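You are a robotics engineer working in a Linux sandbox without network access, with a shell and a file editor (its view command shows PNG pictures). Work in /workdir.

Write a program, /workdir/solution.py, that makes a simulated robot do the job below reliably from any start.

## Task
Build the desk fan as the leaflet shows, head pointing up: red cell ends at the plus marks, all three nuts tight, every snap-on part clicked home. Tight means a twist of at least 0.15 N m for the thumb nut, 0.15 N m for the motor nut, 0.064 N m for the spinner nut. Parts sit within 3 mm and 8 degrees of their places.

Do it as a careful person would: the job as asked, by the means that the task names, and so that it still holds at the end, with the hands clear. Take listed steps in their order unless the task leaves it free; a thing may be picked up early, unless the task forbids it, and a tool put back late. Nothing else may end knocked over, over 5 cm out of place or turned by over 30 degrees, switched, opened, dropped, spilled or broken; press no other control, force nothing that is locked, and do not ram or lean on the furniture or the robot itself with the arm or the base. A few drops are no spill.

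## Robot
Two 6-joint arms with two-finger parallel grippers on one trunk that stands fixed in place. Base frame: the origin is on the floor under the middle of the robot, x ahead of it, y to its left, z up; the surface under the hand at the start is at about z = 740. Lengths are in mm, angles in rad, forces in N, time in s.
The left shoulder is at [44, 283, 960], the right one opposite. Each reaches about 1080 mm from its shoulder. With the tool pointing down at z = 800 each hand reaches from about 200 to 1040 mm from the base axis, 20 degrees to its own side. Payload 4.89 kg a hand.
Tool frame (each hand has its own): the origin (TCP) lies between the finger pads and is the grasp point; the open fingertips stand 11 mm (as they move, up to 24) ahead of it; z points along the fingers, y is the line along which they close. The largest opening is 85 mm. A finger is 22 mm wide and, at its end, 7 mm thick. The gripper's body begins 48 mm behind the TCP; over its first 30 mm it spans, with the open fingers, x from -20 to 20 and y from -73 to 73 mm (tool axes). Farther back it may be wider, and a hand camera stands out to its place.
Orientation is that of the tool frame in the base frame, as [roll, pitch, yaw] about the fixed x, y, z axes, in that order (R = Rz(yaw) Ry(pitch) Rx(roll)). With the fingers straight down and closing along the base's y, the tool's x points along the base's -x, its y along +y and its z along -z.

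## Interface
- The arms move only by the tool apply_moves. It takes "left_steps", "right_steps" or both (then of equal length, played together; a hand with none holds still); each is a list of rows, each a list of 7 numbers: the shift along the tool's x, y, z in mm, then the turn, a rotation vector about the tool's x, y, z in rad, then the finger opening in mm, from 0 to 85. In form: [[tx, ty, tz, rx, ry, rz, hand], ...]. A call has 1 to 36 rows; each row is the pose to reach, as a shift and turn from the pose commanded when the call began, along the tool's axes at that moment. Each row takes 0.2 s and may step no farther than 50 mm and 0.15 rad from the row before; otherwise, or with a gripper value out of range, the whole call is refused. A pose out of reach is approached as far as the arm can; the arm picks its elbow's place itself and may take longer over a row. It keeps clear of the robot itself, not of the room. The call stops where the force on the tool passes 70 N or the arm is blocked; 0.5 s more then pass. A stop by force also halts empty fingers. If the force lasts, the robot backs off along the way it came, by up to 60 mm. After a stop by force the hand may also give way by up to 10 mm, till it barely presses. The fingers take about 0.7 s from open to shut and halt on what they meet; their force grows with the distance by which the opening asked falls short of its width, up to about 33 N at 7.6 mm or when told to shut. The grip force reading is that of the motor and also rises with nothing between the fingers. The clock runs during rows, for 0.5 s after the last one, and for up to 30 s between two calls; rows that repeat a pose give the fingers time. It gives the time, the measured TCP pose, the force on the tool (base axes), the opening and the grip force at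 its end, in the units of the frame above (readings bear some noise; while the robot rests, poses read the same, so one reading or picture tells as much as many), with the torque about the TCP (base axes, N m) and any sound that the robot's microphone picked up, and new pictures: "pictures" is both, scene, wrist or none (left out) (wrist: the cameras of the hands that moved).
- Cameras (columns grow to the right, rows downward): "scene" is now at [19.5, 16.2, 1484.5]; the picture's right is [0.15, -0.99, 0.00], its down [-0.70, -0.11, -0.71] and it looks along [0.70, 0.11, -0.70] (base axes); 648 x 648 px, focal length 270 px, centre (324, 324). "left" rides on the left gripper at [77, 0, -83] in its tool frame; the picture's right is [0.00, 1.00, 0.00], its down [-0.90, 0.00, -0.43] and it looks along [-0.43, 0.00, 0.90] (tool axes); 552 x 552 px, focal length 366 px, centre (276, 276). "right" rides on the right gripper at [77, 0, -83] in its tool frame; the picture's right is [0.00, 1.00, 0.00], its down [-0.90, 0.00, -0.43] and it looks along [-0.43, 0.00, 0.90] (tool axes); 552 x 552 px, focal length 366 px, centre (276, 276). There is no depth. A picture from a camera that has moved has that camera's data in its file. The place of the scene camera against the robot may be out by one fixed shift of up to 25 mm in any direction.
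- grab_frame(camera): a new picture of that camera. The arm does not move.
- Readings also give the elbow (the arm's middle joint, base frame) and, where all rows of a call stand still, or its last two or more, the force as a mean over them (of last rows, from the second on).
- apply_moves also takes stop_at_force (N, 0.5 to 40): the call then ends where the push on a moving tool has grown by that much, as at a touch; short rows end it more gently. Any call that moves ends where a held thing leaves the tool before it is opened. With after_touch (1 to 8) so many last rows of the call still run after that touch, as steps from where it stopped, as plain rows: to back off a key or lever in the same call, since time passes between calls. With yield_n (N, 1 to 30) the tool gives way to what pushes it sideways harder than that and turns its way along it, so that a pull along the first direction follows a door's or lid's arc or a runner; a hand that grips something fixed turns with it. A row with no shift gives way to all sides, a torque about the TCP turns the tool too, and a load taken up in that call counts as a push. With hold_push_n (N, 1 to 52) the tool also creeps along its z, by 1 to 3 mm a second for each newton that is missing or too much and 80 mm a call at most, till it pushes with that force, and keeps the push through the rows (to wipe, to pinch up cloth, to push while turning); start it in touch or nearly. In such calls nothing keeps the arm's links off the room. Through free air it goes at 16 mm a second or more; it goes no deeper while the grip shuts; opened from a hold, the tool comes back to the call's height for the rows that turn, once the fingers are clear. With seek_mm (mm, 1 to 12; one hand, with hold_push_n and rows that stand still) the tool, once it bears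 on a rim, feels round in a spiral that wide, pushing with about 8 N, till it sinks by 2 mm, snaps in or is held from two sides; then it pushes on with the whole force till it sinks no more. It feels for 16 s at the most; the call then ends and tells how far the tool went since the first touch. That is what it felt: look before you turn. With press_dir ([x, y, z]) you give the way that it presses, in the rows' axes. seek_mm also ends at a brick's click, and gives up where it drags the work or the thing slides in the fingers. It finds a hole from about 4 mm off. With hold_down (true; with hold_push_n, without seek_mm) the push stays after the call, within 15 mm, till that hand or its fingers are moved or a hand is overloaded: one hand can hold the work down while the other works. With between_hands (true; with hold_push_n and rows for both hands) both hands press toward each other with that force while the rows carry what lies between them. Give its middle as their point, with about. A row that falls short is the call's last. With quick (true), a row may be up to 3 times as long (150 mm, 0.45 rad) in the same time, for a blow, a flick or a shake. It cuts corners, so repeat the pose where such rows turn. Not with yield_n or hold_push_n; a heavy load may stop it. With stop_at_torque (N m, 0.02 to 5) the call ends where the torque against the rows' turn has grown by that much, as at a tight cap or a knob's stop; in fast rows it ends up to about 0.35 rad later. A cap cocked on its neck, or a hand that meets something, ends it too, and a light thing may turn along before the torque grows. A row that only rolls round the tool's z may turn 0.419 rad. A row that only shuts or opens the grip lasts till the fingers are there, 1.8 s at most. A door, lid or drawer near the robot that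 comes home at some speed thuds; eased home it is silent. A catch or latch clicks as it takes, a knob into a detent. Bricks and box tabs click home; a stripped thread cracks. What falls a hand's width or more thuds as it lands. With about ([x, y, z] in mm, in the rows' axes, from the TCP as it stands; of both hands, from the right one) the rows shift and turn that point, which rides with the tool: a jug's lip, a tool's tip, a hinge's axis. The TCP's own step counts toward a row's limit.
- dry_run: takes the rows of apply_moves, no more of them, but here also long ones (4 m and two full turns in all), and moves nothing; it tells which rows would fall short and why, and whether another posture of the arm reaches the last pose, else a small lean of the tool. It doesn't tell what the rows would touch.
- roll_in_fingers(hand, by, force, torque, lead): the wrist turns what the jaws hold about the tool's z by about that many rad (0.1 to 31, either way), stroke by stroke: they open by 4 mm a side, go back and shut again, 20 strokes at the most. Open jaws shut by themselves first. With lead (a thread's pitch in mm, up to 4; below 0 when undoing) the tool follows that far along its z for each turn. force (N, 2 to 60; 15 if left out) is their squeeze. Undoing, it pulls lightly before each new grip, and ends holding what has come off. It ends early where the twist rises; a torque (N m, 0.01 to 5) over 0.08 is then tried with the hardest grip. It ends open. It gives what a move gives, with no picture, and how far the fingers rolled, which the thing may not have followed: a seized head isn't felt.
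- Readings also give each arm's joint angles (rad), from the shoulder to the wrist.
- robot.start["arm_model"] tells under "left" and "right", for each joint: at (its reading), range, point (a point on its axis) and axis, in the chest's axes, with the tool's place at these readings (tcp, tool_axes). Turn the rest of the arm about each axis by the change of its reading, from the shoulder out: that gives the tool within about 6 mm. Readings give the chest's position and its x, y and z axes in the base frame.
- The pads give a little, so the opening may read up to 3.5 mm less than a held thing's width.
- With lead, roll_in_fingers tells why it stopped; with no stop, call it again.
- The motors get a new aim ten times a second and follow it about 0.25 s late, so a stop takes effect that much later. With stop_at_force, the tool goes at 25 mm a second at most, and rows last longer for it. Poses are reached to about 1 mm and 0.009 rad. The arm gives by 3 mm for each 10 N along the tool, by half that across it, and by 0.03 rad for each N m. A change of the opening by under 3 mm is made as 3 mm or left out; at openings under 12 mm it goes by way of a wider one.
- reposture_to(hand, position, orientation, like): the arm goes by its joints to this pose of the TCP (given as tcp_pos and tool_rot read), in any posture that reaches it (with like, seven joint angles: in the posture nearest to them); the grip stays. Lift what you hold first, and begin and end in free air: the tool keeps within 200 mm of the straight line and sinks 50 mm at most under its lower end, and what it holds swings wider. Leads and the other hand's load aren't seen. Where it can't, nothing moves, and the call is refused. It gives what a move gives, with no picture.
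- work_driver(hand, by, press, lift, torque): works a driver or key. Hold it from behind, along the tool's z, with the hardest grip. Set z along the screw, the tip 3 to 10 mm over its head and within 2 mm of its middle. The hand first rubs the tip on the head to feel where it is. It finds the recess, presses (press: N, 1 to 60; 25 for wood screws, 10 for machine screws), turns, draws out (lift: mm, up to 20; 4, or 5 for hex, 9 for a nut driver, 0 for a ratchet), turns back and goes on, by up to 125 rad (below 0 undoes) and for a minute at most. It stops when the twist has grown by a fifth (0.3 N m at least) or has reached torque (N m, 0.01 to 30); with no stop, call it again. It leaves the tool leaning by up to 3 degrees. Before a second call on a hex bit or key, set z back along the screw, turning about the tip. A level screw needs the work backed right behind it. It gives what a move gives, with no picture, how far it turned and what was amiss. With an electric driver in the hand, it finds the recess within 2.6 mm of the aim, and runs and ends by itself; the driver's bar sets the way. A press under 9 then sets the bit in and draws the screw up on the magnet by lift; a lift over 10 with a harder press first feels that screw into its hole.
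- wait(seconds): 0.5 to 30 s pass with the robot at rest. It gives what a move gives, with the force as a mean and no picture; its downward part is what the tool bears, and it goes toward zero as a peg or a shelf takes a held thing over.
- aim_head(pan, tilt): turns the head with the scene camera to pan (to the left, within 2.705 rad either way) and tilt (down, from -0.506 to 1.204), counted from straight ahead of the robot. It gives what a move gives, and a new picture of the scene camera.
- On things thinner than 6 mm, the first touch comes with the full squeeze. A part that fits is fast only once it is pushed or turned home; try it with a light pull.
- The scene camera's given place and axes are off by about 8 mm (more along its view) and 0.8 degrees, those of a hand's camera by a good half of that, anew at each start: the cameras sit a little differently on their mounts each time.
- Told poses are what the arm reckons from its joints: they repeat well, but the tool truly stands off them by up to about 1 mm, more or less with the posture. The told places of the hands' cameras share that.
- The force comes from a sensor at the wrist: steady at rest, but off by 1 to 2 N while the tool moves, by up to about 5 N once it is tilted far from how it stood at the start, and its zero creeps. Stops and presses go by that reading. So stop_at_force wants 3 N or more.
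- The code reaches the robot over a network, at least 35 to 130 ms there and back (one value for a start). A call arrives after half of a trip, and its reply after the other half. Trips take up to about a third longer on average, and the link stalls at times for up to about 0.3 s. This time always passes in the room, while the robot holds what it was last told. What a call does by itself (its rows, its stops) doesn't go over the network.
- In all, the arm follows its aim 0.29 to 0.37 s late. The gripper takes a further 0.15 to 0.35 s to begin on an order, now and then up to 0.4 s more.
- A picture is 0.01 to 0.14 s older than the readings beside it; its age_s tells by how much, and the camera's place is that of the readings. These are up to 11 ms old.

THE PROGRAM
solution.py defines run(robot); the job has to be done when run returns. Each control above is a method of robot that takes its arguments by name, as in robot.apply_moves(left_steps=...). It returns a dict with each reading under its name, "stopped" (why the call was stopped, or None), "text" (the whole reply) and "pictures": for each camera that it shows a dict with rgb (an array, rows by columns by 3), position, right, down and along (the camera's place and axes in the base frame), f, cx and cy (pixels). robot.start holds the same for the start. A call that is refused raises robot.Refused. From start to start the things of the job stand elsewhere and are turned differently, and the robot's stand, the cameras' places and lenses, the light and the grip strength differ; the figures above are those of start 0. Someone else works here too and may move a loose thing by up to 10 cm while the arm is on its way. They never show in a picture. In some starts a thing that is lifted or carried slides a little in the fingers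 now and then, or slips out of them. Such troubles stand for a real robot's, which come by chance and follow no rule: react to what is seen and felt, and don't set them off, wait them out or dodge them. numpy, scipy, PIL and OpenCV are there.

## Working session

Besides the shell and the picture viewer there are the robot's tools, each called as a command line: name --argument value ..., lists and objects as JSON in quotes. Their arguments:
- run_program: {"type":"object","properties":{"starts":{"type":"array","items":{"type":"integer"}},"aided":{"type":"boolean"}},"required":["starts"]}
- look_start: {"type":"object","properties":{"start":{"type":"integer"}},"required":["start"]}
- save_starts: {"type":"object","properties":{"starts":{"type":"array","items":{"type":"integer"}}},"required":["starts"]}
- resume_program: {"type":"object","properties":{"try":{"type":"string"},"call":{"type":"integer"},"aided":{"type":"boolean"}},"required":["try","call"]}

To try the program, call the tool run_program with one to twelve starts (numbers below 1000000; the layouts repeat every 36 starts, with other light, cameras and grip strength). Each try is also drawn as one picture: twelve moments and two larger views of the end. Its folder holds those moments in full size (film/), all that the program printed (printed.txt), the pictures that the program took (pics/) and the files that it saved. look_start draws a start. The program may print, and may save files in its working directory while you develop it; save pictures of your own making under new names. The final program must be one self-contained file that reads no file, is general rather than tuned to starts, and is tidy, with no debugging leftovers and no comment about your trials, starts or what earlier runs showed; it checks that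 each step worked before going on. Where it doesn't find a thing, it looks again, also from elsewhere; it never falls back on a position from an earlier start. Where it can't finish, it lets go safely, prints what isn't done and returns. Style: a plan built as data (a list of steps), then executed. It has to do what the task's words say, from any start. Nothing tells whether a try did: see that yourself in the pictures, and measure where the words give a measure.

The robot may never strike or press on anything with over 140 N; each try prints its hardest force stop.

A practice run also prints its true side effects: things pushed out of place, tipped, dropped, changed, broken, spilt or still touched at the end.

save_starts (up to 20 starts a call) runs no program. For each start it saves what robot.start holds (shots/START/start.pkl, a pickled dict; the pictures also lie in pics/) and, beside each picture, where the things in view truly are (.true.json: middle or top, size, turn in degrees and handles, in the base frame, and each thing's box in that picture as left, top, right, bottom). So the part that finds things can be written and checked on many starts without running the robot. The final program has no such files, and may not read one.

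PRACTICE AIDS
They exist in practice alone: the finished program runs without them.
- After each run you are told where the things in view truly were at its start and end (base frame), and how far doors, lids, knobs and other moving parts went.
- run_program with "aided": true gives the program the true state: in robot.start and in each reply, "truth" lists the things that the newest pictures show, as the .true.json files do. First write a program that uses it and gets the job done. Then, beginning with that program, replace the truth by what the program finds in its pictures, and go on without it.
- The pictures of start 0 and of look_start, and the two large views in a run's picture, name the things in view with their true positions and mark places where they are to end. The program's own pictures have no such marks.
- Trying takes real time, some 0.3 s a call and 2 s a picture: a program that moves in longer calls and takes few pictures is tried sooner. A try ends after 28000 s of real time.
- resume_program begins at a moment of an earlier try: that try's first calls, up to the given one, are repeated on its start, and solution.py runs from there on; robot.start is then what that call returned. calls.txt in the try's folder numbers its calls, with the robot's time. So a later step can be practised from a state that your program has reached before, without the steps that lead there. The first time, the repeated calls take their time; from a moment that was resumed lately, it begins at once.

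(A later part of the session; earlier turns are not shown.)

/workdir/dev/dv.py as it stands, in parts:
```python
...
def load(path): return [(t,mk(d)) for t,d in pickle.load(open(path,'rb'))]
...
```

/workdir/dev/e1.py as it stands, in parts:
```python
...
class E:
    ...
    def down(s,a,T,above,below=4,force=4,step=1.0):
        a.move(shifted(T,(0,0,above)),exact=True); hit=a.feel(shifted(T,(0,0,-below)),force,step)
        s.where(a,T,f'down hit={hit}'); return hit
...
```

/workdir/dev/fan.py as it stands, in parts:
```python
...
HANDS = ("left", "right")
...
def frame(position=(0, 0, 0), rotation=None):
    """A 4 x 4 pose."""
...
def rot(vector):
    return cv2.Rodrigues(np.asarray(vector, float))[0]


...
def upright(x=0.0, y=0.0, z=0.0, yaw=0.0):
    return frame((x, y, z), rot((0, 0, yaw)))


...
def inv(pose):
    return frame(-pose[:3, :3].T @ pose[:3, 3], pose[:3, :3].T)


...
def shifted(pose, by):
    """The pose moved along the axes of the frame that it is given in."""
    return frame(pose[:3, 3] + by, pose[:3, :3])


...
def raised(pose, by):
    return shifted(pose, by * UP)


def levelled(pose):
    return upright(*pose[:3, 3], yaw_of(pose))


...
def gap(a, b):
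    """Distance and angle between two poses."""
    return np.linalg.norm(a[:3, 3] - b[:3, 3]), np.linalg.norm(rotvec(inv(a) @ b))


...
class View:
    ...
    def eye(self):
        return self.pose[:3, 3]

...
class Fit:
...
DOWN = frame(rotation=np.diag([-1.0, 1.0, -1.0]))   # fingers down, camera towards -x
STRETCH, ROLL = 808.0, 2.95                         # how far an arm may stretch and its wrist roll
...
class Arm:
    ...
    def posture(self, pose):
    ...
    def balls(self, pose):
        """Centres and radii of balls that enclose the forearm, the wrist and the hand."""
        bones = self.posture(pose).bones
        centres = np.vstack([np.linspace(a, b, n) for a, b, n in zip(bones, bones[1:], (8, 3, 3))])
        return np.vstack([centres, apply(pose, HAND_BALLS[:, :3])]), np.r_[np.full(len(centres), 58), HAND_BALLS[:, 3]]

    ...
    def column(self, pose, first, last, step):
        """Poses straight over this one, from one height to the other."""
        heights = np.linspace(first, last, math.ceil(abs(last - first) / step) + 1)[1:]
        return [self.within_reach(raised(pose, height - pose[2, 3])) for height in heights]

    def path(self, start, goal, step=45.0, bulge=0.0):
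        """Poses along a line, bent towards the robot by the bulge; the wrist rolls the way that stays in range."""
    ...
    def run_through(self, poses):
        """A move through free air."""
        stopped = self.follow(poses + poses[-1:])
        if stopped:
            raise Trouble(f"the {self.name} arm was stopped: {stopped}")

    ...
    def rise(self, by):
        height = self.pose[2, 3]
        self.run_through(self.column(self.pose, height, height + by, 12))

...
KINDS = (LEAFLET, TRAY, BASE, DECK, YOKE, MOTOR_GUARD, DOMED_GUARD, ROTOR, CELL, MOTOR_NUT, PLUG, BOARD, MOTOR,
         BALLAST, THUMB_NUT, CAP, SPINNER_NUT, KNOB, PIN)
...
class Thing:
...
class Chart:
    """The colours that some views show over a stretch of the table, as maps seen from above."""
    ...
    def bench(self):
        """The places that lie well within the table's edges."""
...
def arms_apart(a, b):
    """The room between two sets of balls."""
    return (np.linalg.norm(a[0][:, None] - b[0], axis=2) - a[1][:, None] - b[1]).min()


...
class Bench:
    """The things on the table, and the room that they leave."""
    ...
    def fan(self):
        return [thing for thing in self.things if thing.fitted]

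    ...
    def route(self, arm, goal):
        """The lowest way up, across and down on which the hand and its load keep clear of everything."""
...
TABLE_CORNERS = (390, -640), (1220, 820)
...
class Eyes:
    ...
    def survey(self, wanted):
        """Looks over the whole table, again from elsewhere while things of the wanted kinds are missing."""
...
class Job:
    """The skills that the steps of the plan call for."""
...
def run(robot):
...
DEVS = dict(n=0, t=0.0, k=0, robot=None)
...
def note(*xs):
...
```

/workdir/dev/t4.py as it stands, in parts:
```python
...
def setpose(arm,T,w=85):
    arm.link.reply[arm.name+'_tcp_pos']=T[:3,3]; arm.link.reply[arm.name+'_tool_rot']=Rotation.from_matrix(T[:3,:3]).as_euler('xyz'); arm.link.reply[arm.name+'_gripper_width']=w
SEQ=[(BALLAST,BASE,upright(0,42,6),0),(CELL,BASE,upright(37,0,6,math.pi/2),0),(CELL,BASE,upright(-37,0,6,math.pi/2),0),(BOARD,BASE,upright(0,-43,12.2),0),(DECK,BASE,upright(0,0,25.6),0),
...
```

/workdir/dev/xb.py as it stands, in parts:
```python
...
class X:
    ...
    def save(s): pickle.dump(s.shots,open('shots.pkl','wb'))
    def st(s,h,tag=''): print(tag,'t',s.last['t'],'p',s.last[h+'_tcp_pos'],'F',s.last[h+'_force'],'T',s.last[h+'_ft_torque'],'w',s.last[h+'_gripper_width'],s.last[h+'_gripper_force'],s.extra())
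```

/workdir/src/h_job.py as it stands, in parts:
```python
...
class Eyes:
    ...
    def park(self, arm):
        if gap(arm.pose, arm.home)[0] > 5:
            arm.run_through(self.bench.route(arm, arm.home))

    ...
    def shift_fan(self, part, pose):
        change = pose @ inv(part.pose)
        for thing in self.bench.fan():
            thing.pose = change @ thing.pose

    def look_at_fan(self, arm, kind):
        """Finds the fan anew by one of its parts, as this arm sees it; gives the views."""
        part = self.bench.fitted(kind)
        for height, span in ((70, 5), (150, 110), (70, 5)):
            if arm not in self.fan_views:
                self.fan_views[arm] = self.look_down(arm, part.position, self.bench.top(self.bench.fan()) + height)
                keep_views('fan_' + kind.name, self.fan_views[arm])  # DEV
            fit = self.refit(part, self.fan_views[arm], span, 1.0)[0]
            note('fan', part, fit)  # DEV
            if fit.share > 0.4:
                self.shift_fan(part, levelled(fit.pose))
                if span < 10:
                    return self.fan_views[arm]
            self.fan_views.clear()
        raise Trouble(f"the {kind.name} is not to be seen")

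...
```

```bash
        arm, thing, name = choice.arm, choice.thing, choice.thing.kind.name
        note('take', arm.name, thing, f'cost {choice.cost:.1f} taking {choice.taking:.1f} lean {math.degrees(tilt_of(choice.hold @ DOWN)):.0f} w {choice.width}')  # DEV
        self.eyes.look_at(arm, thing)
        goal = thing.pose @ choice.hold
        cost, arm.asked = self.bench.taking(arm, goal, choice.width, thing)
        if cost == math.inf:
            raise Trouble(f"there is no room to take the {name} that way")
        self.eyes.go(arm, self.bench.clear_over(arm, goal, self.bench.top(self.bench.loose()) + 10))
        if arm.descend(raised(goal, 12)) or arm.descend(goal, 2.0, 4.0):
            raise Trouble(f"the fingers met something on their way to the {name}")
        arm.move(goal)
        off = (inv(arm.pose) @ goal)[:3, 3] * [1, 0, 1]
        width = arm.fingers(0)
        note('gripped', width, 'off', off, 'open', cost, forces(arm))  # DEV
        if not -3.5 < width - choice.width < 1.5:
            raise Trouble(f"the fingers did not close on the {name}")
        arm.load, arm.width, arm.grip = thing, width, shifted(inv(choice.hold), off)
        arm.rise(40)
        self.eyes.look_at_load(arm, freshly_taken=True)

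    def carry(self, arm, place, above):
        """Brings the load over the place, and carefully down to this height over it."""
        goal = place @ inv(arm.grip)
        others = self.bench.loose() + (self.bench.fan() if place[2, 3] > TABLE_Z + 3 else [])
        self.eyes.go(arm, self.bench.clear_over(arm, raised(goal, above), self.bench.top(others) + 10))
        if arm.descend(raised(goal, above)):
            raise Trouble(f"the {arm.load.kind.name} met something on its way down")

    def let_go(self, arm):
        thing, arm.load = arm.load, None
        thing.pose = arm.pose @ arm.grip
        arm.fingers(self.bench.leaving(arm, arm.pose, arm.width, thing)[1])
        arm.rise(35)

    def set_down(self, arm, place):
        self.carry(arm, place, 14)
        self.eyes.look_at_load(arm)
        arm.descend(raised(place, -4) @ inv(arm.grip), 1.5, 4.0)
        thing = arm.load
        self.let_go(arm)
        note('set down', thing)  # DEV
        thing.pose = upright(*thing.position[:2], TABLE_Z, yaw_of(thing.pose))

    def move_nearer(self, thing, places, leans, choice):
        """Sets the thing down where it can be taken more easily than by that choice; tells whether it did."""
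        first, then = self.bench.detour(thing, places, leans)
        if not first or (choice and max(first.taking, then.taking) > choice.taking - 2):
            return False
        self.take(first)
        self.set_down(first.arm, first.place)
        return True

    def make_way(self, *seats):
        """Rehearses these seats, and fetches the parts that the growing fan would put out of easy reach."""
        twins = {copy.copy(thing): thing for thing in self.bench.things}
        later, awkward = Bench(self.arms, twins), []
        for seat in seats:
            if not later.loose(seat.kind):
                break
            places = seat.places(later)
            choice = later.choose(later.loose(seat.kind), places, seat.leans)
            twin = choice.thing if choice else later.loose(seat.kind)[0]
            if not choice or choice.taking > 6:
                awkward.append((twins[twin], places, seat.leans, choice))
            twin.pose, twin.fitted = places[0], True
        for case in awkward:
            self.move_nearer(*case)

    def fetch(self, seat):
        """Takes a part for the seat; gives the arm that holds it and its place in the parent's frame."""
        if not self.bench.loose(seat.kind):
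            self.eyes.survey([seat.kind])
        things, places = self.bench.loose(seat.kind), seat.places(self.bench)
        if not things:
            raise Trouble(f"the {seat.kind.name} is not to be seen")
        choice = self.bench.choose(things, places, seat.leans)
        if not choice or choice.taking > 6:
            if any(self.move_nearer(thing, places, seat.leans, choice) for thing in ([choice.thing] if choice else things)):
                choice = self.bench.choose(self.bench.loose(seat.kind), places, seat.leans)
        if not choice:
            raise Trouble(f"no hand can take the {seat.kind.name}")
        local = inv(levelled(self.bench.fitted(seat.parent).pose)) @ choice.place
        self.eyes.look_at_fan(choice.arm, seat.parent)
        self.take(choice)
        return choice.arm, local

    def bring(self, seat):
        """Brings a part onto its seat and keeps hold of it; gives the arm and the tool's pose with the part home."""
        arm, local = self.fetch(seat)
        parent = self.bench.fitted(seat.parent)
        self.eyes.fan_views.clear()
        for attempt in range(3):
            self.carry(arm, parent.pose @ local, seat.entry + 9)
            view = self.eyes.look_at_load(arm)
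            fit = refine(parent.kind.shape, parent.pose, [view], [0.5, 0.5, 0.2, 0, 0, 0.005], self.bench.around(parent))
            note('seat', parent, fit)  # DEV
            if fit.count > 60 and fit.share < 0.2:
                raise Trouble("the fan is no longer where it was")
            if fit.count > 60 and fit.share > 0.5:
                self.eyes.shift_fan(parent, fit.pose)
            goal = parent.pose @ local @ inv(arm.grip)
            arm.move(raised(goal, seat.entry + 4))
            arm.descend(raised(goal, -2), 1.0, 3.5)
            note('touch', (arm.pose - goal)[:3, 3], forces(arm))  # DEV
            if arm.pose[2, 3] - goal[2, 3] > seat.slack + 1.5:
                arm.press(6)
                note('pushed', (arm.pose - goal)[:3, 3], forces(arm))  # DEV
            if arm.pose[2, 3] - goal[2, 3] < seat.slack + 1.8:
                return arm, goal
            print(f"The {seat.kind.name} does not go in.")
            arm.rise(seat.entry + 10)
        raise Trouble(f"the {seat.kind.name} does not go in")

    def leave(self, arm, seat):
        """Lets go of a part on its seat, and sees that it stays there."""
        thing = arm.load
        thing.fitted, self.seated[seat] = True, thing
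        self.let_go(arm)
        self.check(arm, seat)

    def check(self, arm, seat):
        views, thing = self.eyes.look_at_fan(arm, seat.parent), self.seated[seat]
        fit, merit = self.eyes.refit(thing, views, 2.5, 3.0, 0.05)
        off = inv(self.bench.fitted(seat.parent).pose @ seat.pose) @ fit.pose
        note('check', thing.kind.name, off, fit.share, fit.count, merit)  # DEV
        thing.pose = fit.pose

    def lay(self, seat):
        self.leave(self.bring(seat)[0], seat)

    def snap(self, seat):
        clicks = self.link.clicks
        arm, goal = self.bring(seat)
        for force in (12, 20, 27, 34):
            if self.link.clicks == clicks:
                arm.press(force)
                note('press', force, (arm.pose - goal)[:3, 3], forces(arm))  # DEV
        arm.press(1.5)
        if self.link.clicks == clicks:
            note('NO CLICK')  # DEV
        arm.load.fast = True
        self.leave(arm, seat)

    def regrip(self, arm, lowest, roll):
        """Opens the fingers, rolls the wrist back and takes hold again; gives the twist that the free hand reads."""
        pose, nut, arm.load = arm.pose, arm.load, None
        arm.fingers(arm.width + 9)
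        arm.move(raised(pose, max(0, lowest - pose[2, 3])))
        arm.roll(arm.posture(arm.pose).roll - roll, 0.41)
        zero = arm.twist(8)
        arm.fingers(0)
        arm.load = nut
        return zero

    def screw(self, seat):
        arm, goal = self.bring(seat)
        for stroke in range(14):
            stopped = arm.roll(arm.posture(arm.pose).roll + WIND, 0.15, hold_push_n=5, stop_at_torque=0.62 * seat.twist)
            note('stroke', stroke, round(arm.posture(arm.pose).roll, 2), (arm.pose - goal)[:3, 3], forces(arm))  # DEV
            zero = self.regrip(arm, goal[2, 3], 1.0 if stopped else WIND)
            if stopped and self.tighten(arm, seat.twist, zero):
                arm.load.fast = True
                return self.leave(arm, seat)
        raise Trouble(f"the {seat.kind.name} does not get tight")

    def tighten(self, arm, twist, zero):
        """Turns on in small steps, pushing the fan onto the table; tells whether the nut took more than that twist."""
        arm.press(12)
        twists = []
        for _ in range(24):
            arm.roll(0.05, 0.05)
            twists.append(arm.twist(4) - zero)
            if twists[-1] > 1.5 * twist + 0.02:
                break
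        note('twists', np.round(twists, 3).tolist(), 'zero', zero, forces(arm))  # DEV
        return twists[-1] > 1.5 * twist + 0.02 or np.mean(twists[-8:]) > 1.05 * twist

    def press_home(self, *seats):
        """Pushes two parts on opposite sides of the fan home with both hands, so that it does not tip."""
        pair, clicks = self.bench.presses([self.seated[seat] for seat in seats]), self.link.clicks
        self.eyes.fan_views.clear()
        for arm, thing, pose in pair:
            if gap(arm.pose, arm.home)[0] > 5:
                self.eyes.park(arm)
        for arm, thing, pose in pair:
            note('presser', arm.name, pose, arms_apart(*(a.balls(p) for a, _, p in pair)))  # DEV
            arm.asked = 0.0
            arm.run_through(self.bench.route(arm, raised(pose, 20)))
        for arm, thing, pose in pair:
            arm.descend(raised(pose, -5), 1.0, 3.5)
            note('touch', (arm.pose - pose)[:3, 3], forces(arm))  # DEV
        reached = []
        for force in (7, 14, 20, 26, 32):
            if self.link.clicks < clicks + 2:
                reached.append(force)
                for arm, thing, pose in pair:
                    arm.press(force)
                    note('press', force, arm.name, (arm.pose - pose)[:3, 3], forces(arm))  # DEV
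        for force in [*reached[-2::-1], 1.5]:
            for arm in self.arms:
                arm.press(force, 4)
        for arm in self.arms:
            arm.rise(25)
        self.eyes.park(self.arms[1])
        for seat in seats:
            self.check(self.arms[0], seat)

    def recover(self):
        """Frees the hands: what they hold is set down, and they rise clear."""
        self.eyes.fan_views.clear()
        for arm in self.arms:
            if arm.load:
                places = self.bench.spare_places(arm.load, [arm])
                self.set_down(arm, min(places, key=lambda place: self.bench.leaving(
                    arm, place @ inv(arm.grip), arm.width, arm.load)[0]))
            elif gap(arm.pose, arm.home)[0] > 5:
                if arm.asked == 0 and arm.opening > 2:
                    arm.fingers(arm.opening + 8)
                arm.rise(35)
EOF
cat > src/i_plan.py <<'EOF'


# --------------------------------------------------------------------------- the plan

@dataclass(eq=False)
class Step:
    name: str
    skill: object
    arguments: tuple = ()


def fitting(name, skill, *seat, **more):
    return Step(name, skill, (Seat(*seat, **more),))


CAP_SEATS = tuple(Seat(CAP, YOKE, upright(side * 86, 0, 74), 9, 1.5) for side in SIDES)
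PIN_SEATS = tuple(Seat(PIN, DOMED_GUARD, upright(0, side * 83.15, -3.6), 11.5, 5) for side in SIDES)

FOOT = [
    fitting("ballast", Job.lay, BALLAST, BASE, upright(0, 42, 6), 8),
    fitting("first cell", Job.lay, CELL, BASE, upright(37, 0, 6, math.pi / 2), 7, 2.5),
    fitting("second cell", Job.lay, CELL, BASE, upright(-37, 0, 6, math.pi / 2), 7, 2.5),
    fitting("speed board", Job.snap, BOARD, BASE, upright(0, -43, 12.2), 5, 1),
    fitting("deck", Job.snap, DECK, BASE, upright(0, 0, 25.6), 17.5, 2.8),
    fitting("speed knob", Job.snap, KNOB, DECK, upright(0, -43, 8.4), 9, 1.3),
]
HEAD = [
    fitting("yoke", Job.lay, YOKE, DECK, upright(0, 0, 16.2), 23),
    fitting("thumb nut", Job.screw, THUMB_NUT, DECK, upright(0, 0, 23.6), 16, 8.5, twist=0.15),
    fitting("motor guard", Job.lay, MOTOR_GUARD, YOKE, upright(0, 0, 33.5), 11),
    Step("first pivot cap", Job.lay, CAP_SEATS[:1]),
    Step("second pivot cap", Job.lay, CAP_SEATS[1:]),
    Step("pivot caps pushed home", Job.press_home, CAP_SEATS),
    fitting("motor", Job.lay, MOTOR, MOTOR_GUARD, upright(0, 0, 3.5), 21),
    fitting("motor nut", Job.screw, MOTOR_NUT, MOTOR_GUARD, upright(0, 0, 18.5), 8, 4.5, twist=0.15),
    fitting("rotor", Job.lay, ROTOR, MOTOR_GUARD, upright(0, 0, 37.7), 34),
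    fitting("spinner nut", Job.screw, SPINNER_NUT, MOTOR_GUARD, upright(0, 0, 59.3), 12, 7.5, twist=0.064),
    fitting("domed guard", Job.lay, DOMED_GUARD, MOTOR_GUARD, upright(0, 0, 54.5), 4),
    Step("first push pin", Job.lay, PIN_SEATS[:1]),
    Step("second push pin", Job.lay, PIN_SEATS[1:]),
    Step("push pins pushed home", Job.press_home, PIN_SEATS),
    fitting("hub plug", Job.snap, PLUG, DOMED_GUARD, upright(0, 0, 29), 8.3, 4),
]
PLAN = [
    Step("parts found", Job.find_parts),
    *(Step(f"{hand} camera trued up", Job.true_up, (hand,)) for hand in HANDS[::-1]),
    *FOOT,
    Step("far parts fetched", Job.make_way, tuple(dict.fromkeys(seat for step in HEAD for seat in step.arguments))),
    *HEAD,
]
TRIES = 5


def run(robot):
    cv2.setNumThreads(1)
    robot = Logged(robot)  # DEV
    job, left, failures = Job(robot), list(PLAN), Counter()
    left = restore(job) or left  # DEV
    while left and failures[left[0]] < TRIES:
        step = left[0]
        checkpoint(job, step)  # DEV
        try:
            step.skill(job, *step.arguments)
            left.pop(0)
        except Trouble as trouble:
            print(f"{step.name}: {trouble}.")
            failures[step] += 1
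            try:
                job.recover()
            except Trouble as trouble:
                print(f"While freeing the hands: {trouble}.")
    for arm in job.arms:
        job.eyes.park(arm)
    print("Not done: " + ", ".join(step.name for step in left) + "." if left else "The fan is built.")
EOF
python3 - <<'EOF'
def sub(path, old, new, count=1):
    s=open(path).read(); assert old in s, (path, old[:60]); open(path,'w').write(s.replace(old,new,count))
sub('/workdir/src/d_arm.py','''    def fingers(self, opening):''','''    def twist(self, rows):
        """The torque against a clockwise turn, read while the tool stands for so many rows."""
        self.stand(rows)
        return self.reading("ft_torque")[2]

    def fingers(self, opening):''')
EOF
cat > dev/hooks.py <<'EOF'


# ---- dev hooks (never in the final file)
import pickle, time, os, json, resource
np.set_printoptions(precision=2, suppress=True, linewidth=200)
DEVS = dict(n=0, t=0.0, k=0, robot=None)
def P(T): return f'({T[0,3]:.1f},{T[1,3]:.1f},{T[2,3]:.1f} y{math.degrees(yaw_of(T)):.1f} t{math.degrees(tilt_of(T)):.1f})'
def delta(T, fit): return f'{(fit.pose-T)[:3,3]} r{np.degrees(rotvec(fit.pose[:3,:3]@T[:3,:3].T)).round(1)} s{fit.share:.2f}/{fit.count}'
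def forces(a): return f'F{a.reading("force")} T{a.reading("ft_torque")}'
def note(*xs):
    out, last = [], None
    for x in xs:
        if isinstance(x, Thing): out.append(x.kind.name + P(x.pose)); last = x
        elif isinstance(x, Fit): out.append(delta(last.pose, x))
        elif isinstance(x, np.ndarray) and x.shape == (4, 4): out.append(P(x))
        elif isinstance(x, (float, np.floating)): out.append(f'{x:.2f}')
        else: out.append(str(x))
    print(f'  [{DEVS["n"]}]', *out, flush=True)
def keep_views(tag, views):
    os.makedirs('views', exist_ok=True)
    pickle.dump([(tag, dict(jpg=cv2.imencode('.png', v.rgb)[1], f=v.f, centre=v.centre, told=v.told, tool=v.tool, opening=v.opening, correction=v.correction,
                            grip=v.riders[1][1] if len(v.riders) > 1 else None)) for v in views] + [('things', DEVS['things']())], open(f'views/{DEVS["n"]:04d}_{tag.replace(" ","_")}.pkl', 'wb'))
class Logged:
    def __init__(s, robot): s._r = robot; s.start = robot.start; s.Refused = robot.Refused; DEVS['robot'] = s
    def __getattr__(s, name):
        f = getattr(s._r, name)
        def g(**kw):
            r = f(**kw); DEVS['n'] += 1; DEVS['t'] = r.get('t', DEVS['t'])
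            ex = [l for l in r['text'].split('\n') if l and not l.startswith(('t:', 'left_', 'right_', 'chest', 'head pan')) and 'by as much as was asked' not in l] if name != 'grab_frame' else []
            if ex: print(f'  [{DEVS["n"]}] !', ' | '.join(ex)[:300], flush=True)
            if r.get('truth'): DEVS['truth'] = r['truth']
            return r
        return g
def dump_things(job): return [(t.kind.name, t.pose, t.fitted, t.fast) for t in job.bench.things]
SEATS = list(dict.fromkeys(a for s in PLAN for a in s.arguments if isinstance(a, Seat)))
def checkpoint(job, step):
    T = job.bench.things; DEVS['things'] = lambda: dump_things(job)
    st = dict(n=DEVS['n'], step=step.name, things=dump_things(job), places=job.bench.places, inland=job.bench.inland,
              arms=[(a.correction, a.asked) for a in job.arms], seated={SEATS.index(s): T.index(t) for s, t in job.seated.items()})
    os.makedirs('states', exist_ok=True); pickle.dump(st, open(f'states/{DEVS["n"]:04d}.pkl', 'wb'))
    print(f'== {step.name} @{DEVS["n"]} t={DEVS["t"]:.0f} cpu={time.process_time():.0f} mem={resource.getrusage(0).ru_maxrss>>10} {time.strftime("%H:%M")}', flush=True)
def restore(job):
    if not os.path.exists('/workdir/dev/resume.txt') or job.link.reply.get('t', 0) < 1: return None
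    st = pickle.load(open(open('/workdir/dev/resume.txt').read().strip(), 'rb')); K = {k.name: k for k in KINDS}; DEVS['n'] = st['n']
    job.bench.things = [Thing(K[k], *r) for k, *r in st['things']]; job.bench.places, job.bench.inland = st['places'], st['inland']
    for a, (c, asked) in zip(job.arms, st['arms']): a.correction, a.asked = c, asked
    job.seated = {SEATS[i]: job.bench.things[j] for i, j in st['seated'].items()}
    return PLAN[[s.name for s in PLAN].index(st['step']):]
EOF
cat > dev/build.sh <<'EOF'
#!/bin/bash
# build.sh: dev build (with hooks); build.sh final: the clean file
cd /workdir; cat src/[a-z]_*.py dev/hooks.py > dev/fan.py
if [ "$1" = final ]; then cat src/[a-z]_*.py | grep -v '# DEV$' > solution.py; else cp dev/fan.py solution.py; fi
EOF
bash dev/build.sh; python3 -c "
import sys; sys.path.insert(0,'dev'); import fan; print(len(fan.PLAN))"
```

```text
25
```

run_program --starts '[0]' --aided true

```text
start 0: the program crashed; ended at 0 s after 2 calls; force stops 0; side effects: none; picture: runs/011_start0/film.png
truly, at the start (base frame, mm): round fan base middle [743.0, 121.0, 772.0], turned -91.0 degrees; steel ballast middle [926.0, 307.0, 750.0], turned 124.0 degrees; long cell middle [657.0, 509.0, 757.0], turned 2.0 degrees; long cell middle [652.0, 613.0, 749.0], turned -40.0 degrees; fan yoke middle [808.0, 351.0, 781.0], turned -79.0 degrees; motor guard middle [677.0, -65.0, 769.0], turned -89.0 degrees; large motor middle [869.0, 60.0, 774.0], turned 137.0 degrees; large rotor middle [854.0, 553.0, 751.0], turned -25.0 degrees; domed guard middle [877.0, -301.0, 759.0], turned 43.0 degrees; speed board middle [986.0, 386.0, 755.0], turned -32.0 degrees; base deck middle [674.0, 321.0, 750.0], turned -86.0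 degrees; speed knob middle [894.0, 241.0, 747.0], turned 141.0 degrees; thumb nut middle [581.0, 141.0, 748.0], turned -31.0 degrees; pivot cap middle [932.0, 183.0, 748.0], turned -165.0 degrees; pivot cap middle [881.0, 146.0, 748.0], turned 66.0 degrees; motor nut middle [910.0, -67.0, 749.0], turned -150.0 degrees
truly, at the end (base frame, mm): round fan base middle [743.0, 121.0, 772.0], turned -91.0 degrees; steel ballast middle [926.0, 307.0, 750.0], turned 124.0 degrees; long cell middle [657.0, 509.0, 757.0], turned 2.0 degrees; long cell middle [652.0, 613.0, 749.0], turned -40.0 degrees; fan yoke middle [808.0, 351.0, 781.0], turned -79.0 degrees; motor guard middle [677.0, -65.0, 769.0], turned -89.0 degrees; large motor middle [869.0, 60.0, 774.0], turned 137.0 degrees; large rotor middle [854.0, 553.0, 751.0], turned -25.0 degrees; domed guard middle [877.0, -301.0, 759.0], turned 43.0 degrees; speed board middle [986.0, 386.0, 755.0], turned -32.0 degrees; base deck middle [674.0, 321.0, 750.0], turned -86.0 degrees; speed knob middle [894.0, 241.0, 747.0], turned 141.0 degrees; thumb nut middle [581.0, 141.0, 748.0], turned -31.0 degrees; pivot cap middle [932.0, 183.0, 748.0], turned -165.0 degrees; pivot cap middle [881.0, 146.0, 748.0], turned 66.0 degrees; motor nut middle [910.0, -67.0, 749.0], turned -150.0 degrees
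== parts found @0 t=0 cpu=0 mem=88 01:03
Traceback (most recent call last):
  File "solution.py", line 1940, in run
    step.skill(job, *step.arguments)
    ~~~~~~~~~~^^^^^^^^^^^^^^^^^^^^^^
  File "solution.py", line 1651, in find_parts
    self.eyes.survey([kind for kind in KINDS if kind is not LEAFLET])
    ~~~~~~~~~~~~~~~~^^^^^^^^^^^^^^^^^^^^^^^^^^^^^^^^^^^^^^^^^^^^^^^^^
  File "solution.py", line 1538, in survey
    views += self.views_from(arm, [upright(x - 60 * abs(shift), y + 200 * shift, 990, yaw) @ DOWN
             ~~~~~~~~~~~~~~~^^^^^^^^^^^^^^^^^^^^^^^^^^^^^^^^^^^^^^^^^^^^^^^^^^^^^^^^^^^^^^^^^^^^^
  File "solution.py", line 1494, in views_from
    self.park(self.bench.other(arm))
    ~~~~~~~~~^^^^^^^^^^^^^^^^^^^^^^^
  File "solution.py", line 1486, in park
    arm.run_through(self.bench.route(arm, arm.home))
                    ~~~~~~~~~~~~~~~~^^^^^^^^^^^^^^^
  File "solution.py", line 1370, in route
    corner = [a] * (height > start[2, 3] + 5)
             ~~~~^~~~~~~~~~~~~~~~~~~~~~~~~~~~
TypeError: can't multiply sequence by non-int of type 'numpy.bool'
```

```bash
cd /workdir && python3 - <<'EOF'
def sub(path, old, new, count=1):
    s=open(path).read(); assert old in s, (path, old[:60]); open(path,'w').write(s.replace(old,new,count))
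sub('src/g_room.py','''                corner = [a] * (height > start[2, 3] + 5)
                across = arm.path(a, b, 45, bulge) + [b] * (height > goal[2, 3] + 5)
                return arm.column(start, start[2, 3], height, 30) + corner + across + arm.column(goal, height, goal[2, 3], 30)
''','''                up, down = arm.column(start, start[2, 3], height, 30), arm.column(goal, height, goal[2, 3], 30)
                return up + up[-1:] + arm.path(a, b, 45, bulge) + [b for _ in down[:1]] + down
''')
EOF
cat > dev/fake.py <<'EOF'
# kinematic dry run with ideal perception
import sys,time,os; sys.path.insert(0,'/workdir/dev')
import dv, fan
from fan import *
os.makedirs('/tmp/fk',exist_ok=True); os.chdir('/tmp/fk')
K={k.name:k for k in KINDS}
class R:
    class Refused(Exception): pass
    def __init__(s):
        s.T={'left':upright(509,234,998)@DOWN,'right':upright(568,-180,990)@DOWN}; s.w={'left':85,'right':85}; s.t=0; s.tz=0; s.strokes=0; s.start=s.rep(); s.pics=0
    def rep(s,stopped=None,text=''):
        d=dict(stopped=stopped,text=text,t=s.t)
        for h in HANDS: d.update({h+'_tcp_pos':s.T[h][:3,3],h+'_tool_rot':Rotation.from_matrix(s.T[h][:3,:3]).as_euler('xyz'),h+'_gripper_width':s.w[h],h+'_force':[0,0,0],h+'_ft_torque':[0,0,s.tz]})
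        return d
    def wait(s,seconds): s.t+=seconds; return s.rep()
    def grab_frame(s,camera):
        s.pics+=1; T=s.T[camera]@frame((77,0,-83),np.array([[0,1,0],[-.9,0,-.43],[-.43,0,.9]]).T)
        return dict(s.rep(),pictures={camera:dict(rgb=np.zeros((552,552,3),np.uint8),f=366,cx=276,cy=276,position=T[:3,3],right=T[:3,0],down=T[:3,1],along=T[:3,2])})
    def apply_moves(s,left_steps=None,right_steps=None,**o):
        st=None; text=''
        for h,rows in (('left',left_steps),('right',right_steps)):
            if rows is None: continue
            assert 1<=len(rows)<=36,len(rows); last=np.eye(4)
            for r in rows:
                T=frame(r[:3],rot(r[3:6])); d,a=gap(last,T); only=d<1e-6 and abs(r[3])+abs(r[4])<1e-9
                assert d<=50 and a<=(.419 if only else .15),(d,a); last=T
                p=JOB.arms[h=='right'].posture(s.T[h]@T)
                if p.stretch>STRETCH+6 or abs(p.roll)>3.03: print('   !!! posture',p.stretch,p.roll)
            s.T[h]=s.T[h]@last; s.t+=.2*len(rows)+.5
            if rows[-1][6]>0: s.w[h]=rows[-1][6]; s.tz=0
            elif s.w[h]>0 and not JOB.arms[h=='right'].load: s.w[h]=WIDTH[0] if s.w[h]<80 else 0
            if o.get('stop_at_torque'):
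                s.strokes+=1
                if s.strokes%5==0: st='torque'
            elif len(rows)==1 and abs(rows[0][5])>.04: s.tz+=.03
            if o.get('hold_push_n')==20: text='heard: snap'
        return s.rep(st,text)
WIDTH=[0]
def ideal(shape,pose,*a,**k): return Fit(pose,.9,100,np.zeros(6))
fan.refine=ideal; fan.search=lambda shape,poses,views,leeway,blockers=(),tries=3,expected=None: ideal(shape,expected)
fan.merit_of=lambda *a:.9; fan.best_turn=lambda kind,fit,*a: fit; fan.camera_from_pads=lambda v:(np.eye(4),.9); fan.camera_from_turns=lambda v,s,p:(np.eye(4),ideal(s,p[0])); fan.keep_views=lambda *a:None
fan.find_things=lambda chart,wanted,known:[Thing(K[k],T) for k,T in pickle.load(open(f'/workdir/dev/found{N}.pkl','rb'))] if not known else []
_m=Bench.map_table; Bench.map_table=lambda s,c:_m(s,Chart(dv.survey(N),*TABLE_CORNERS))
_t=Job.take
def take(s,c): WIDTH[0]=c.width; _t(s,c)
Job.take=take
_i=Job.__init__
def init(s,r):
    global JOB; JOB=s; _i(s,r)
Job.__init__=init
_n=fan.note; fan.note=lambda *x: _n(*x) if x[0] in ('set down','presser') or (x[0]=='take' and (V or float(x[3].split()[3])>5)) else None
V=len(sys.argv)==2
if not V: fan.checkpoint=lambda *a:None
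for N in map(int,sys.argv[1:]):
    t0=time.process_time(); DEVS['n']=0; r=R(); print('#### start',N); run(r); print(f't {r.t:.0f} calls {DEVS["n"]} pics {r.pics} cpu {time.process_time()-t0:.0f}')
EOF
bash dev/build.sh; python3 dev/fake.py 0 2>&1 | grep -v "heard" | tail -70
```

```text
#### start 0
== parts found @0 t=0 cpu=0 mem=85 01:03
== right camera trued up @34 t=32 cpu=1 mem=136 01:03
== left camera trued up @44 t=47 cpu=1 mem=136 01:03
== ballast @55 t=66 cpu=1 mem=136 01:03
  [61] take left ballast(925.4,308.1,739.3 y-0.0 t0.0) cost 4.8 taking 1.0 lean 0 w 32
== first cell @85 t=114 cpu=3 mem=136 01:03
  [85] take left cell(650.7,613.7,739.8 y-40.2 t0.0) cost 13.2 taking 1.0 lean 0 w 18.2
== second cell @109 t=160 cpu=4 mem=136 01:03
  [109] take left cell(656.8,509.0,747.9 y2.2 t0.0) cost 14.3 taking 2.1 lean 0 w 18.2
== speed board @133 t=203 cpu=4 mem=136 01:03
  [133] take left speed board(986.2,387.4,739.1 y-31.5 t0.0) cost 4.5 taking 2.7 lean 10 w 6
== deck @160 t=251 cpu=5 mem=136 01:03
  [160] take left deck(673.5,321.8,739.3 y-86.0 t0.0) cost 2.2 taking 0.9 lean 0 w 43.8
== speed knob @187 t=299 cpu=5 mem=136 01:03
  [187] take left speed knob(894.0,242.1,740.2 y140.8 t0.0) cost 4.3 taking 1.9 lean 0 w 24
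== far parts fetched @215 t=351 cpu=6 mem=136 01:03
  [215] take right motor nut(911.1,-66.5,738.8 y0.0 t0.0) cost 3.2 taking 1.9 lean 10 w 49
  [233] set down motor nut(610.0,270.0,736.0 y0.0 t0.0)
== yoke @233 t=392 cpu=12 mem=136 01:04
  [233] take left yoke(808.1,352.1,738.8 y101.0 t0.0) cost 4.2 taking 1.0 lean 0 w 29.6
== thumb nut @258 t=442 cpu=13 mem=136 01:04
  [258] take left thumb nut(581.2,141.3,739.5 y0.0 t0.0) cost 2.4 taking 0.9 lean 0 w 29.6
== motor guard @331 t=576 cpu=13 mem=136 01:04
  [331] take left motor guard(677.4,-65.3,738.9 y-89.4 t0.0) cost 2.2 taking 0.9 lean 0 w 39.6
== first pivot cap @355 t=617 cpu=14 mem=136 01:04
  [355] take left pivot cap(882.2,147.2,738.7 y66.1 t0.0) cost 4.9 taking 2.2 lean 10 w 41.2
== second pivot cap @379 t=653 cpu=14 mem=136 01:04
  [379] take left pivot cap(932.5,183.8,740.0 y15.4 t0.0) cost 5.1 taking 2.5 lean 10 w 41.2
== pivot caps pushed home @403 t=691 cpu=15 mem=136 01:04
  [404] presser left (746.9,210.8,890.5 y-120.8 t170.3) 57.33
  [405] presser right (742.7,32.7,889.2 y-90.8 t150.2) 57.33
== motor @429 t=748 cpu=16 mem=136 01:04
  [429] take left motor(870.0,60.4,738.6 y135.6 t0.1) cost 6.9 taking 2.9 lean 0 w 24
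== motor nut @454 t=794 cpu=16 mem=136 01:04
  [454] take left motor nut(610.0,270.0,740.0 y0.0 t0.0) cost 2.7 taking 0.9 lean 0 w 49
== rotor @527 t=926 cpu=17 mem=136 01:04
  [527] take left rotor(853.0,551.9,740.0 y46.6 t0.0) cost 2.3 taking 0.9 lean 0 w 28
== spinner nut @552 t=969 cpu=18 mem=136 01:04
  [552] take left spinner nut(802.8,-84.1,739.5 y-0.0 t0.0) cost 3.7 taking 1.9 lean 0 w 25.4
== domed guard @615 t=1089 cpu=18 mem=136 01:04
  [622] take right domed guard(877.8,-300.6,739.7 y-137.2 t0.0) cost 3.1 taking 1.8 lean 10 w 36.8
== first push pin @646 t=1141 cpu=19 mem=136 01:04
  [653] take left push pin(563.2,424.2,739.8 y0.0 t0.0) cost 6.1 taking 1.4 lean 0 w 13
== second push pin @677 t=1194 cpu=21 mem=136 01:04
  [677] take left push pin(655.8,556.7,739.6 y-0.0 t0.0) cost 6.3 taking 1.4 lean 0 w 13
== push pins pushed home @701 t=1233 cpu=23 mem=136 01:04
  [702] presser left (833.4,120.9,902.4 y179.2 t170.3) 37.69
  [703] presser right (654.1,123.5,902.0 y179.2 t150.2) 37.69
push pins pushed home: the right arm has no clear way.
== push pins pushed home @704 t=1242 cpu=24 mem=136 01:04
  [705] presser left (833.4,120.9,902.4 y179.2 t170.3) 37.69
  [706] presser right (654.1,123.5,902.0 y179.2 t150.2) 37.69
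push pins pushed home: the right arm has no clear way.
== push pins pushed home @707 t=1252 cpu=26 mem=136 01:04
  [708] presser left (833.4,120.9,902.4 y179.2 t170.3) 37.69
  [709] presser right (654.1,123.5,902.0 y179.2 t150.2) 37.69
push pins pushed home: the right arm has no clear way.
== push pins pushed home @710 t=1262 cpu=28 mem=136 01:04
  [711] presser left (833.4,120.9,902.4 y179.2 t170.3) 37.69
  [712] presser right (654.1,123.5,902.0 y179.2 t150.2) 37.69
push pins pushed home: the right arm has no clear way.
== push pins pushed home @713 t=1272 cpu=30 mem=136 01:04
  [714] presser left (833.4,120.9,902.4 y179.2 t170.3) 37.69
  [715] presser right (654.1,123.5,902.0 y179.2 t150.2) 37.69
push pins pushed home: the right arm has no clear way.
Not done: push pins pushed home, hub plug.
t 1285 calls 717 pics 169 cpu 32
```

```bash
cd /workdir && python3 - <<'EOF'
def sub(path, old, new, count=1):
    s=open(path).read(); assert old in s, (path, old[:60]); open(path,'w').write(s.replace(old,new,count))
sub('src/h_job.py','''        for arm, thing, pose in pair:
            if gap(arm.pose, arm.home)[0] > 5:
                self.eyes.park(arm)
        for arm, thing, pose in pair:
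            note('presser', arm.name, pose, arms_apart(*(a.balls(p) for a, _, p in pair)))  # DEV
            arm.asked = 0.0
            arm.run_through(self.bench.route(arm, raised(pose, 20)))
''','''        for arm in sorted(self.arms, key=lambda arm: -gap(arm.pose, arm.home)[0]):
            self.eyes.park(arm)
        for aside in (110, 0):
            for arm, thing, pose in pair:
                note('presser', arm.name, pose, arms_apart(*(a.balls(p) for a, _, p in pair)))  # DEV
                arm.asked = 0.0
                arm.run_through(self.bench.route(arm, shifted(pose, (0, arm.side * aside, 20))))
''')
sub('src/h_job.py','''            arm.rise(25)
        self.eyes.park(self.arms[1])
''','''            arm.rise(25)
        for arm in self.arms:
            arm.run_through(self.bench.route(arm, shifted(arm.pose, (0, arm.side * 110, 0))))
''')
EOF
bash dev/build.sh; (python3 dev/fake.py 0 1 2 4 5 6 > /tmp/a.txt 2>&1 & python3 dev/fake.py 7 8 9 10 11 12 > /tmp/b.txt 2>&1; wait); cat /tmp/a.txt /tmp/b.txt | grep -v "heard" | awk '!/presser/ || (++k%4==0)' | cut -c1-170
```

```text
#### start 0
  [233] set down motor nut(610.0,270.0,736.0 y0.0 t0.0)
  [407] presser right (742.7,32.7,889.2 y-90.8 t150.2) 57.33
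  [709] presser right (654.1,123.5,902.0 y179.2 t150.2) 37.69
hub plug: no hand can take the hub plug.
hub plug: no hand can take the hub plug.
hub plug: no hand can take the hub plug.
hub plug: no hand can take the hub plug.
hub plug: no hand can take the hub plug.
Not done: hub plug.
t 1315 calls 741 pics 172 cpu 38
#### start 1
  [403] presser right (646.8,96.6,889.7 y-85.1 t150.2) 57.33
  [718] presser right (723.9,195.3,903.0 y-130.1 t170.3) 68.76
The fan is built.
t 1370 calls 772 pics 187 cpu 31
#### start 2
  [419] presser right (705.9,-119.0,889.6 y-90.7 t150.2) 57.33
  [734] presser right (788.5,-28.4,902.9 y-135.6 t170.3) 51.66
The fan is built.
t 1410 calls 795 pics 196 cpu 27
#### start 4
  [408] presser right (585.8,40.7,889.7 y-93.4 t150.2) 57.33
Traceback (most recent call last):
  File "/workdir/dev/fake.py", line 55, in <module>
    t0=time.process_time(); DEVS['n']=0; r=R(); print('#### start',N); run(r); print(f't {r.t:.0f} calls {DEVS["n"]} pics {r.pics} cpu {time.process_time()-t0:.0f}')
                                                                       ~~~^^^
  File "/workdir/dev/fan.py", line 1940, in run
    step.skill(job, *step.arguments)
    ~~~~~~~~~~^^^^^^^^^^^^^^^^^^^^^^
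  File "/workdir/dev/fan.py", line 1786, in lay
    self.leave(self.bring(seat)[0], seat)
               ~~~~~~~~~~^^^^^^
  File "/workdir/dev/fan.py", line 1750, in bring
    self.carry(arm, parent.pose @ local, seat.entry + 9)
    ~~~~~~~~~~^^^^^^^^^^^^^^^^^^^^^^^^^^^^^^^^^^^^^^^^^^
  File "/workdir/dev/fan.py", line 1682, in carry
    self.eyes.go(arm, self.bench.clear_over(arm, raised(goal, above), self.bench.top(others) + 10))
    ~~~~~~~~~~~~^^^^^^^^^^^^^^^^^^^^^^^^^^^^^^^^^^^^^^^^^^^^^^^^^^^^^^^^^^^^^^^^^^^^^^^^^^^^^^^^^^^
  File "/workdir/dev/fan.py", line 1489, in go
    arm.run_through(self.bench.route(arm, goal))
    ~~~~~~~~~~~~~~~^^^^^^^^^^^^^^^^^^^^^^^^^^^^^
  File "/workdir/dev/fan.py", line 894, in run_through
    stopped = self.follow(poses + poses[-1:])
  File "/workdir/dev/fan.py", line 887, in follow
    stopped = self.send(rows, **options)
  File "/workdir/dev/fan.py", line 868, in send
    stopped = self.link.call("apply_moves", **{f"{self.name}_steps": steps}, **options)["stopped"]
              ~~~~~~~~~~~~~~^^^^^^^^^^^^^^^^^^^^^^^^^^^^^^^^^^^^^^^^^^^^^^^^^^^^^^^^^^^
  File "/workdir/dev/fan.py", line 760, in call
    self.reply = getattr(self.robot, control)(**arguments)
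                 ~~~~~~~~~~~~~~~~~~~~~~~~~~~~^^^^^^^^^^^^^
  File "/workdir/dev/fan.py", line 1979, in g
    r = f(**kw); DEVS['n'] += 1; DEVS['t'] = r.get('t', DEVS['t'])
  File "/workdir/dev/fake.py", line 26, in apply_moves
    assert d<=50 and a<=(.419 if only else .15),(d,a); last=T
           ^^^^^^^^^^^^^^^^^^^^^^^^^^^^^^^^^^^^
AssertionError: (np.float64(0.0), np.float64(0.36593559958553806))
#### start 7
  [404] presser right (659.2,31.9,889.7 y-94.9 t150.2) 57.33
Traceback (most recent call last):
  File "/workdir/dev/fake.py", line 55, in <module>
    t0=time.process_time(); DEVS['n']=0; r=R(); print('#### start',N); run(r); print(f't {r.t:.0f} calls {DEVS["n"]} pics {r.pics} cpu {time.process_time()-t0:.0f}')
                                                                       ~~~^^^
  File "/workdir/dev/fan.py", line 1940, in run
    step.skill(job, *step.arguments)
    ~~~~~~~~~~^^^^^^^^^^^^^^^^^^^^^^
  File "/workdir/dev/fan.py", line 1786, in lay
    self.leave(self.bring(seat)[0], seat)
               ~~~~~~~~~~^^^^^^
  File "/workdir/dev/fan.py", line 1759, in bring
    arm.move(raised(goal, seat.entry + 4))
    ~~~~~~~~^^^^^^^^^^^^^^^^^^^^^^^^^^^^^^
  File "/workdir/dev/fan.py", line 899, in move
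    self.run_through(self.path(self.pose, goal, step))
                     ~~~~~~~~~^^^^^^^^^^^^^^^^^^^^^^^
  File "/workdir/dev/fan.py", line 853, in path
    twist = rotvec((rot(swing) @ start[:3, :3]).T @ goal[:3, :3])[2]
            ~~~~~~^^^^^^^^^^^^^^^^^^^^^^^^^^^^^^^^^^^^^^^^^^^^^^^
  File "/workdir/dev/fan.py", line 37, in rotvec
    return Rotation.from_matrix(matrix[:3, :3]).as_rotvec()
           ~~~~~~~~~~~~~~~~~~~~^^^^^^^^^^^^^^^^
  File "scipy/spatial/transform/_rotation.pyx", line 1143, in scipy.spatial.transform._rotation.Rotation.from_matrix
ValueError: Non-positive determinant (left-handed or null coordinate frame) in rotation matrix 0: [[-0.  0. -0.]
 [-0.  0. -0.]
 [ 0. -0.  1.]].
```

```bash
cd /workdir && python3 - <<'EOF'
def sub(path, old, new, count=1):
    s=open(path).read(); assert old in s, (path, old[:60]); open(path,'w').write(s.replace(old,new,count))
sub('src/h_job.py','''        change = pose @ inv(part.pose)
        for thing in self.bench.fan():
            thing.pose = change @ thing.pose
''','''        change = levelled(pose) @ inv(levelled(part.pose))
        for thing in self.bench.fan():
            thing.pose = change @ thing.pose
        part.pose = levelled(pose)
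''')
sub('src/h_job.py','self.shift_fan(part, levelled(fit.pose))','self.shift_fan(part, fit.pose)')
EOF
bash dev/build.sh; (python3 dev/fake.py 0 1 2 4 5 6 > /tmp/a.txt 2>&1 & python3 dev/fake.py 7 8 9 10 11 12 > /tmp/b.txt 2>&1; wait); cat /tmp/a.txt /tmp/b.txt | grep -v "heard" | awk '!/presser/ || (++k%8==0)' | cut -c1-170
```

```text
#### start 0
  [233] set down motor nut(610.0,270.0,736.0 y0.0 t0.0)
  [709] presser right (657.4,123.5,901.3 y179.2 t150.2) 50.55
The fan is built.
t 1343 calls 763 pics 179 cpu 28
#### start 1
  [718] presser right (723.9,195.3,903.0 y-130.1 t170.3) 68.81
The fan is built.
t 1369 calls 772 pics 187 cpu 32
#### start 2
  [734] presser right (792.3,-28.3,902.9 y-135.7 t170.3) 57.90
The fan is built.
t 1408 calls 795 pics 196 cpu 27
#### start 4
  [723] presser right (676.4,127.2,903.1 y-138.4 t170.3) 72.90
The fan is built.
t 1353 calls 777 pics 190 cpu 26
#### start 5
  [710] presser right (659.8,132.2,901.5 y-176.7 t150.2) 52.57
The fan is built.
t 1334 calls 764 pics 184 cpu 25
#### start 6
  [234] set down motor nut(640.0,-130.0,736.0 y-0.0 t0.0)
  [725] presser right (681.8,140.2,901.4 y173.7 t150.2) 47.29
The fan is built.
t 1387 calls 779 pics 185 cpu 24
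#### start 7
  [719] presser right (752.5,115.3,903.1 y-154.9 t170.3) 52.10
The fan is built.
t 1389 calls 780 pics 190 cpu 48
#### start 8
  [724] presser right (649.0,113.3,902.1 y-172.2 t150.2) 57.17
The fan is built.
t 1357 calls 778 pics 190 cpu 29
#### start 9
  [109] take left cell(643.1,476.7,748.1 y0.9 t0.0) cost 17.5 taking 5.3 lean 0 w 18.2
  [232] set down pivot cap(600.0,-180.0,736.0 y88.4 t0.0)
  [744] presser right (624.4,140.8,901.5 y179.4 t150.2) 47.11
The fan is built.
t 1406 calls 798 pics 194 cpu 26
#### start 10
  [235] set down pivot cap(650.0,-50.0,736.0 y110.6 t0.0)
  [252] set down motor nut(660.0,140.0,736.0 y-0.0 t0.0)
  [755] presser right (724.5,21.7,901.3 y178.7 t150.2) 47.20
The fan is built.
t 1460 calls 816 pics 198 cpu 26
#### start 11
  [747] presser right (783.1,86.5,902.8 y-149.8 t170.3) 52.10
The fan is built.
t 1431 calls 808 pics 202 cpu 25
#### start 12
  [196] take left speed knob(1028.4,262.8,740.1 y118.5 t0.0) cost 8.9 taking 5.3 lean 20 w 24
  [242] set down pivot cap(690.0,150.0,736.0 y139.4 t0.0)
  [259] set down motor nut(850.0,-290.0,736.0 y-0.0 t0.0)
  [763] presser right (862.5,-33.7,902.9 y-153.5 t170.3) 51.55
The fan is built.
t 1491 calls 824 pics 201 cpu 26
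```

```bash
cd /workdir && python3 - <<'EOF'
s=open('dev/hooks.py').read()
s=s.replace("def P(T):","""import builtins
def log(*xs, **k):
    if os.getcwd().startswith('/tmp/fk'): return builtins.print(*xs)
    with open('log.txt', 'a') as f: builtins.print(*xs, file=f)
def print(*xs, **k):
    if not os.getcwd().startswith('/tmp/fk'): log('>>', *xs)
    builtins.print(*xs, flush=True)
def P(T):""",1)
s=s.replace("""    print(f'  [{DEVS["n"]}]', *out, flush=True)""","""    log(f'  [{DEVS["n"]}]', *out)""").replace("if ex: print(","if ex: log(").replace("    print(f'== ","    log(f'== ")
open('dev/hooks.py','w').write(s)
EOF
bash dev/build.sh; python3 dev/fake.py 0 | tail -2
```

```text
The fan is built.
t 1343 calls 763 pics 179 cpu 27
```

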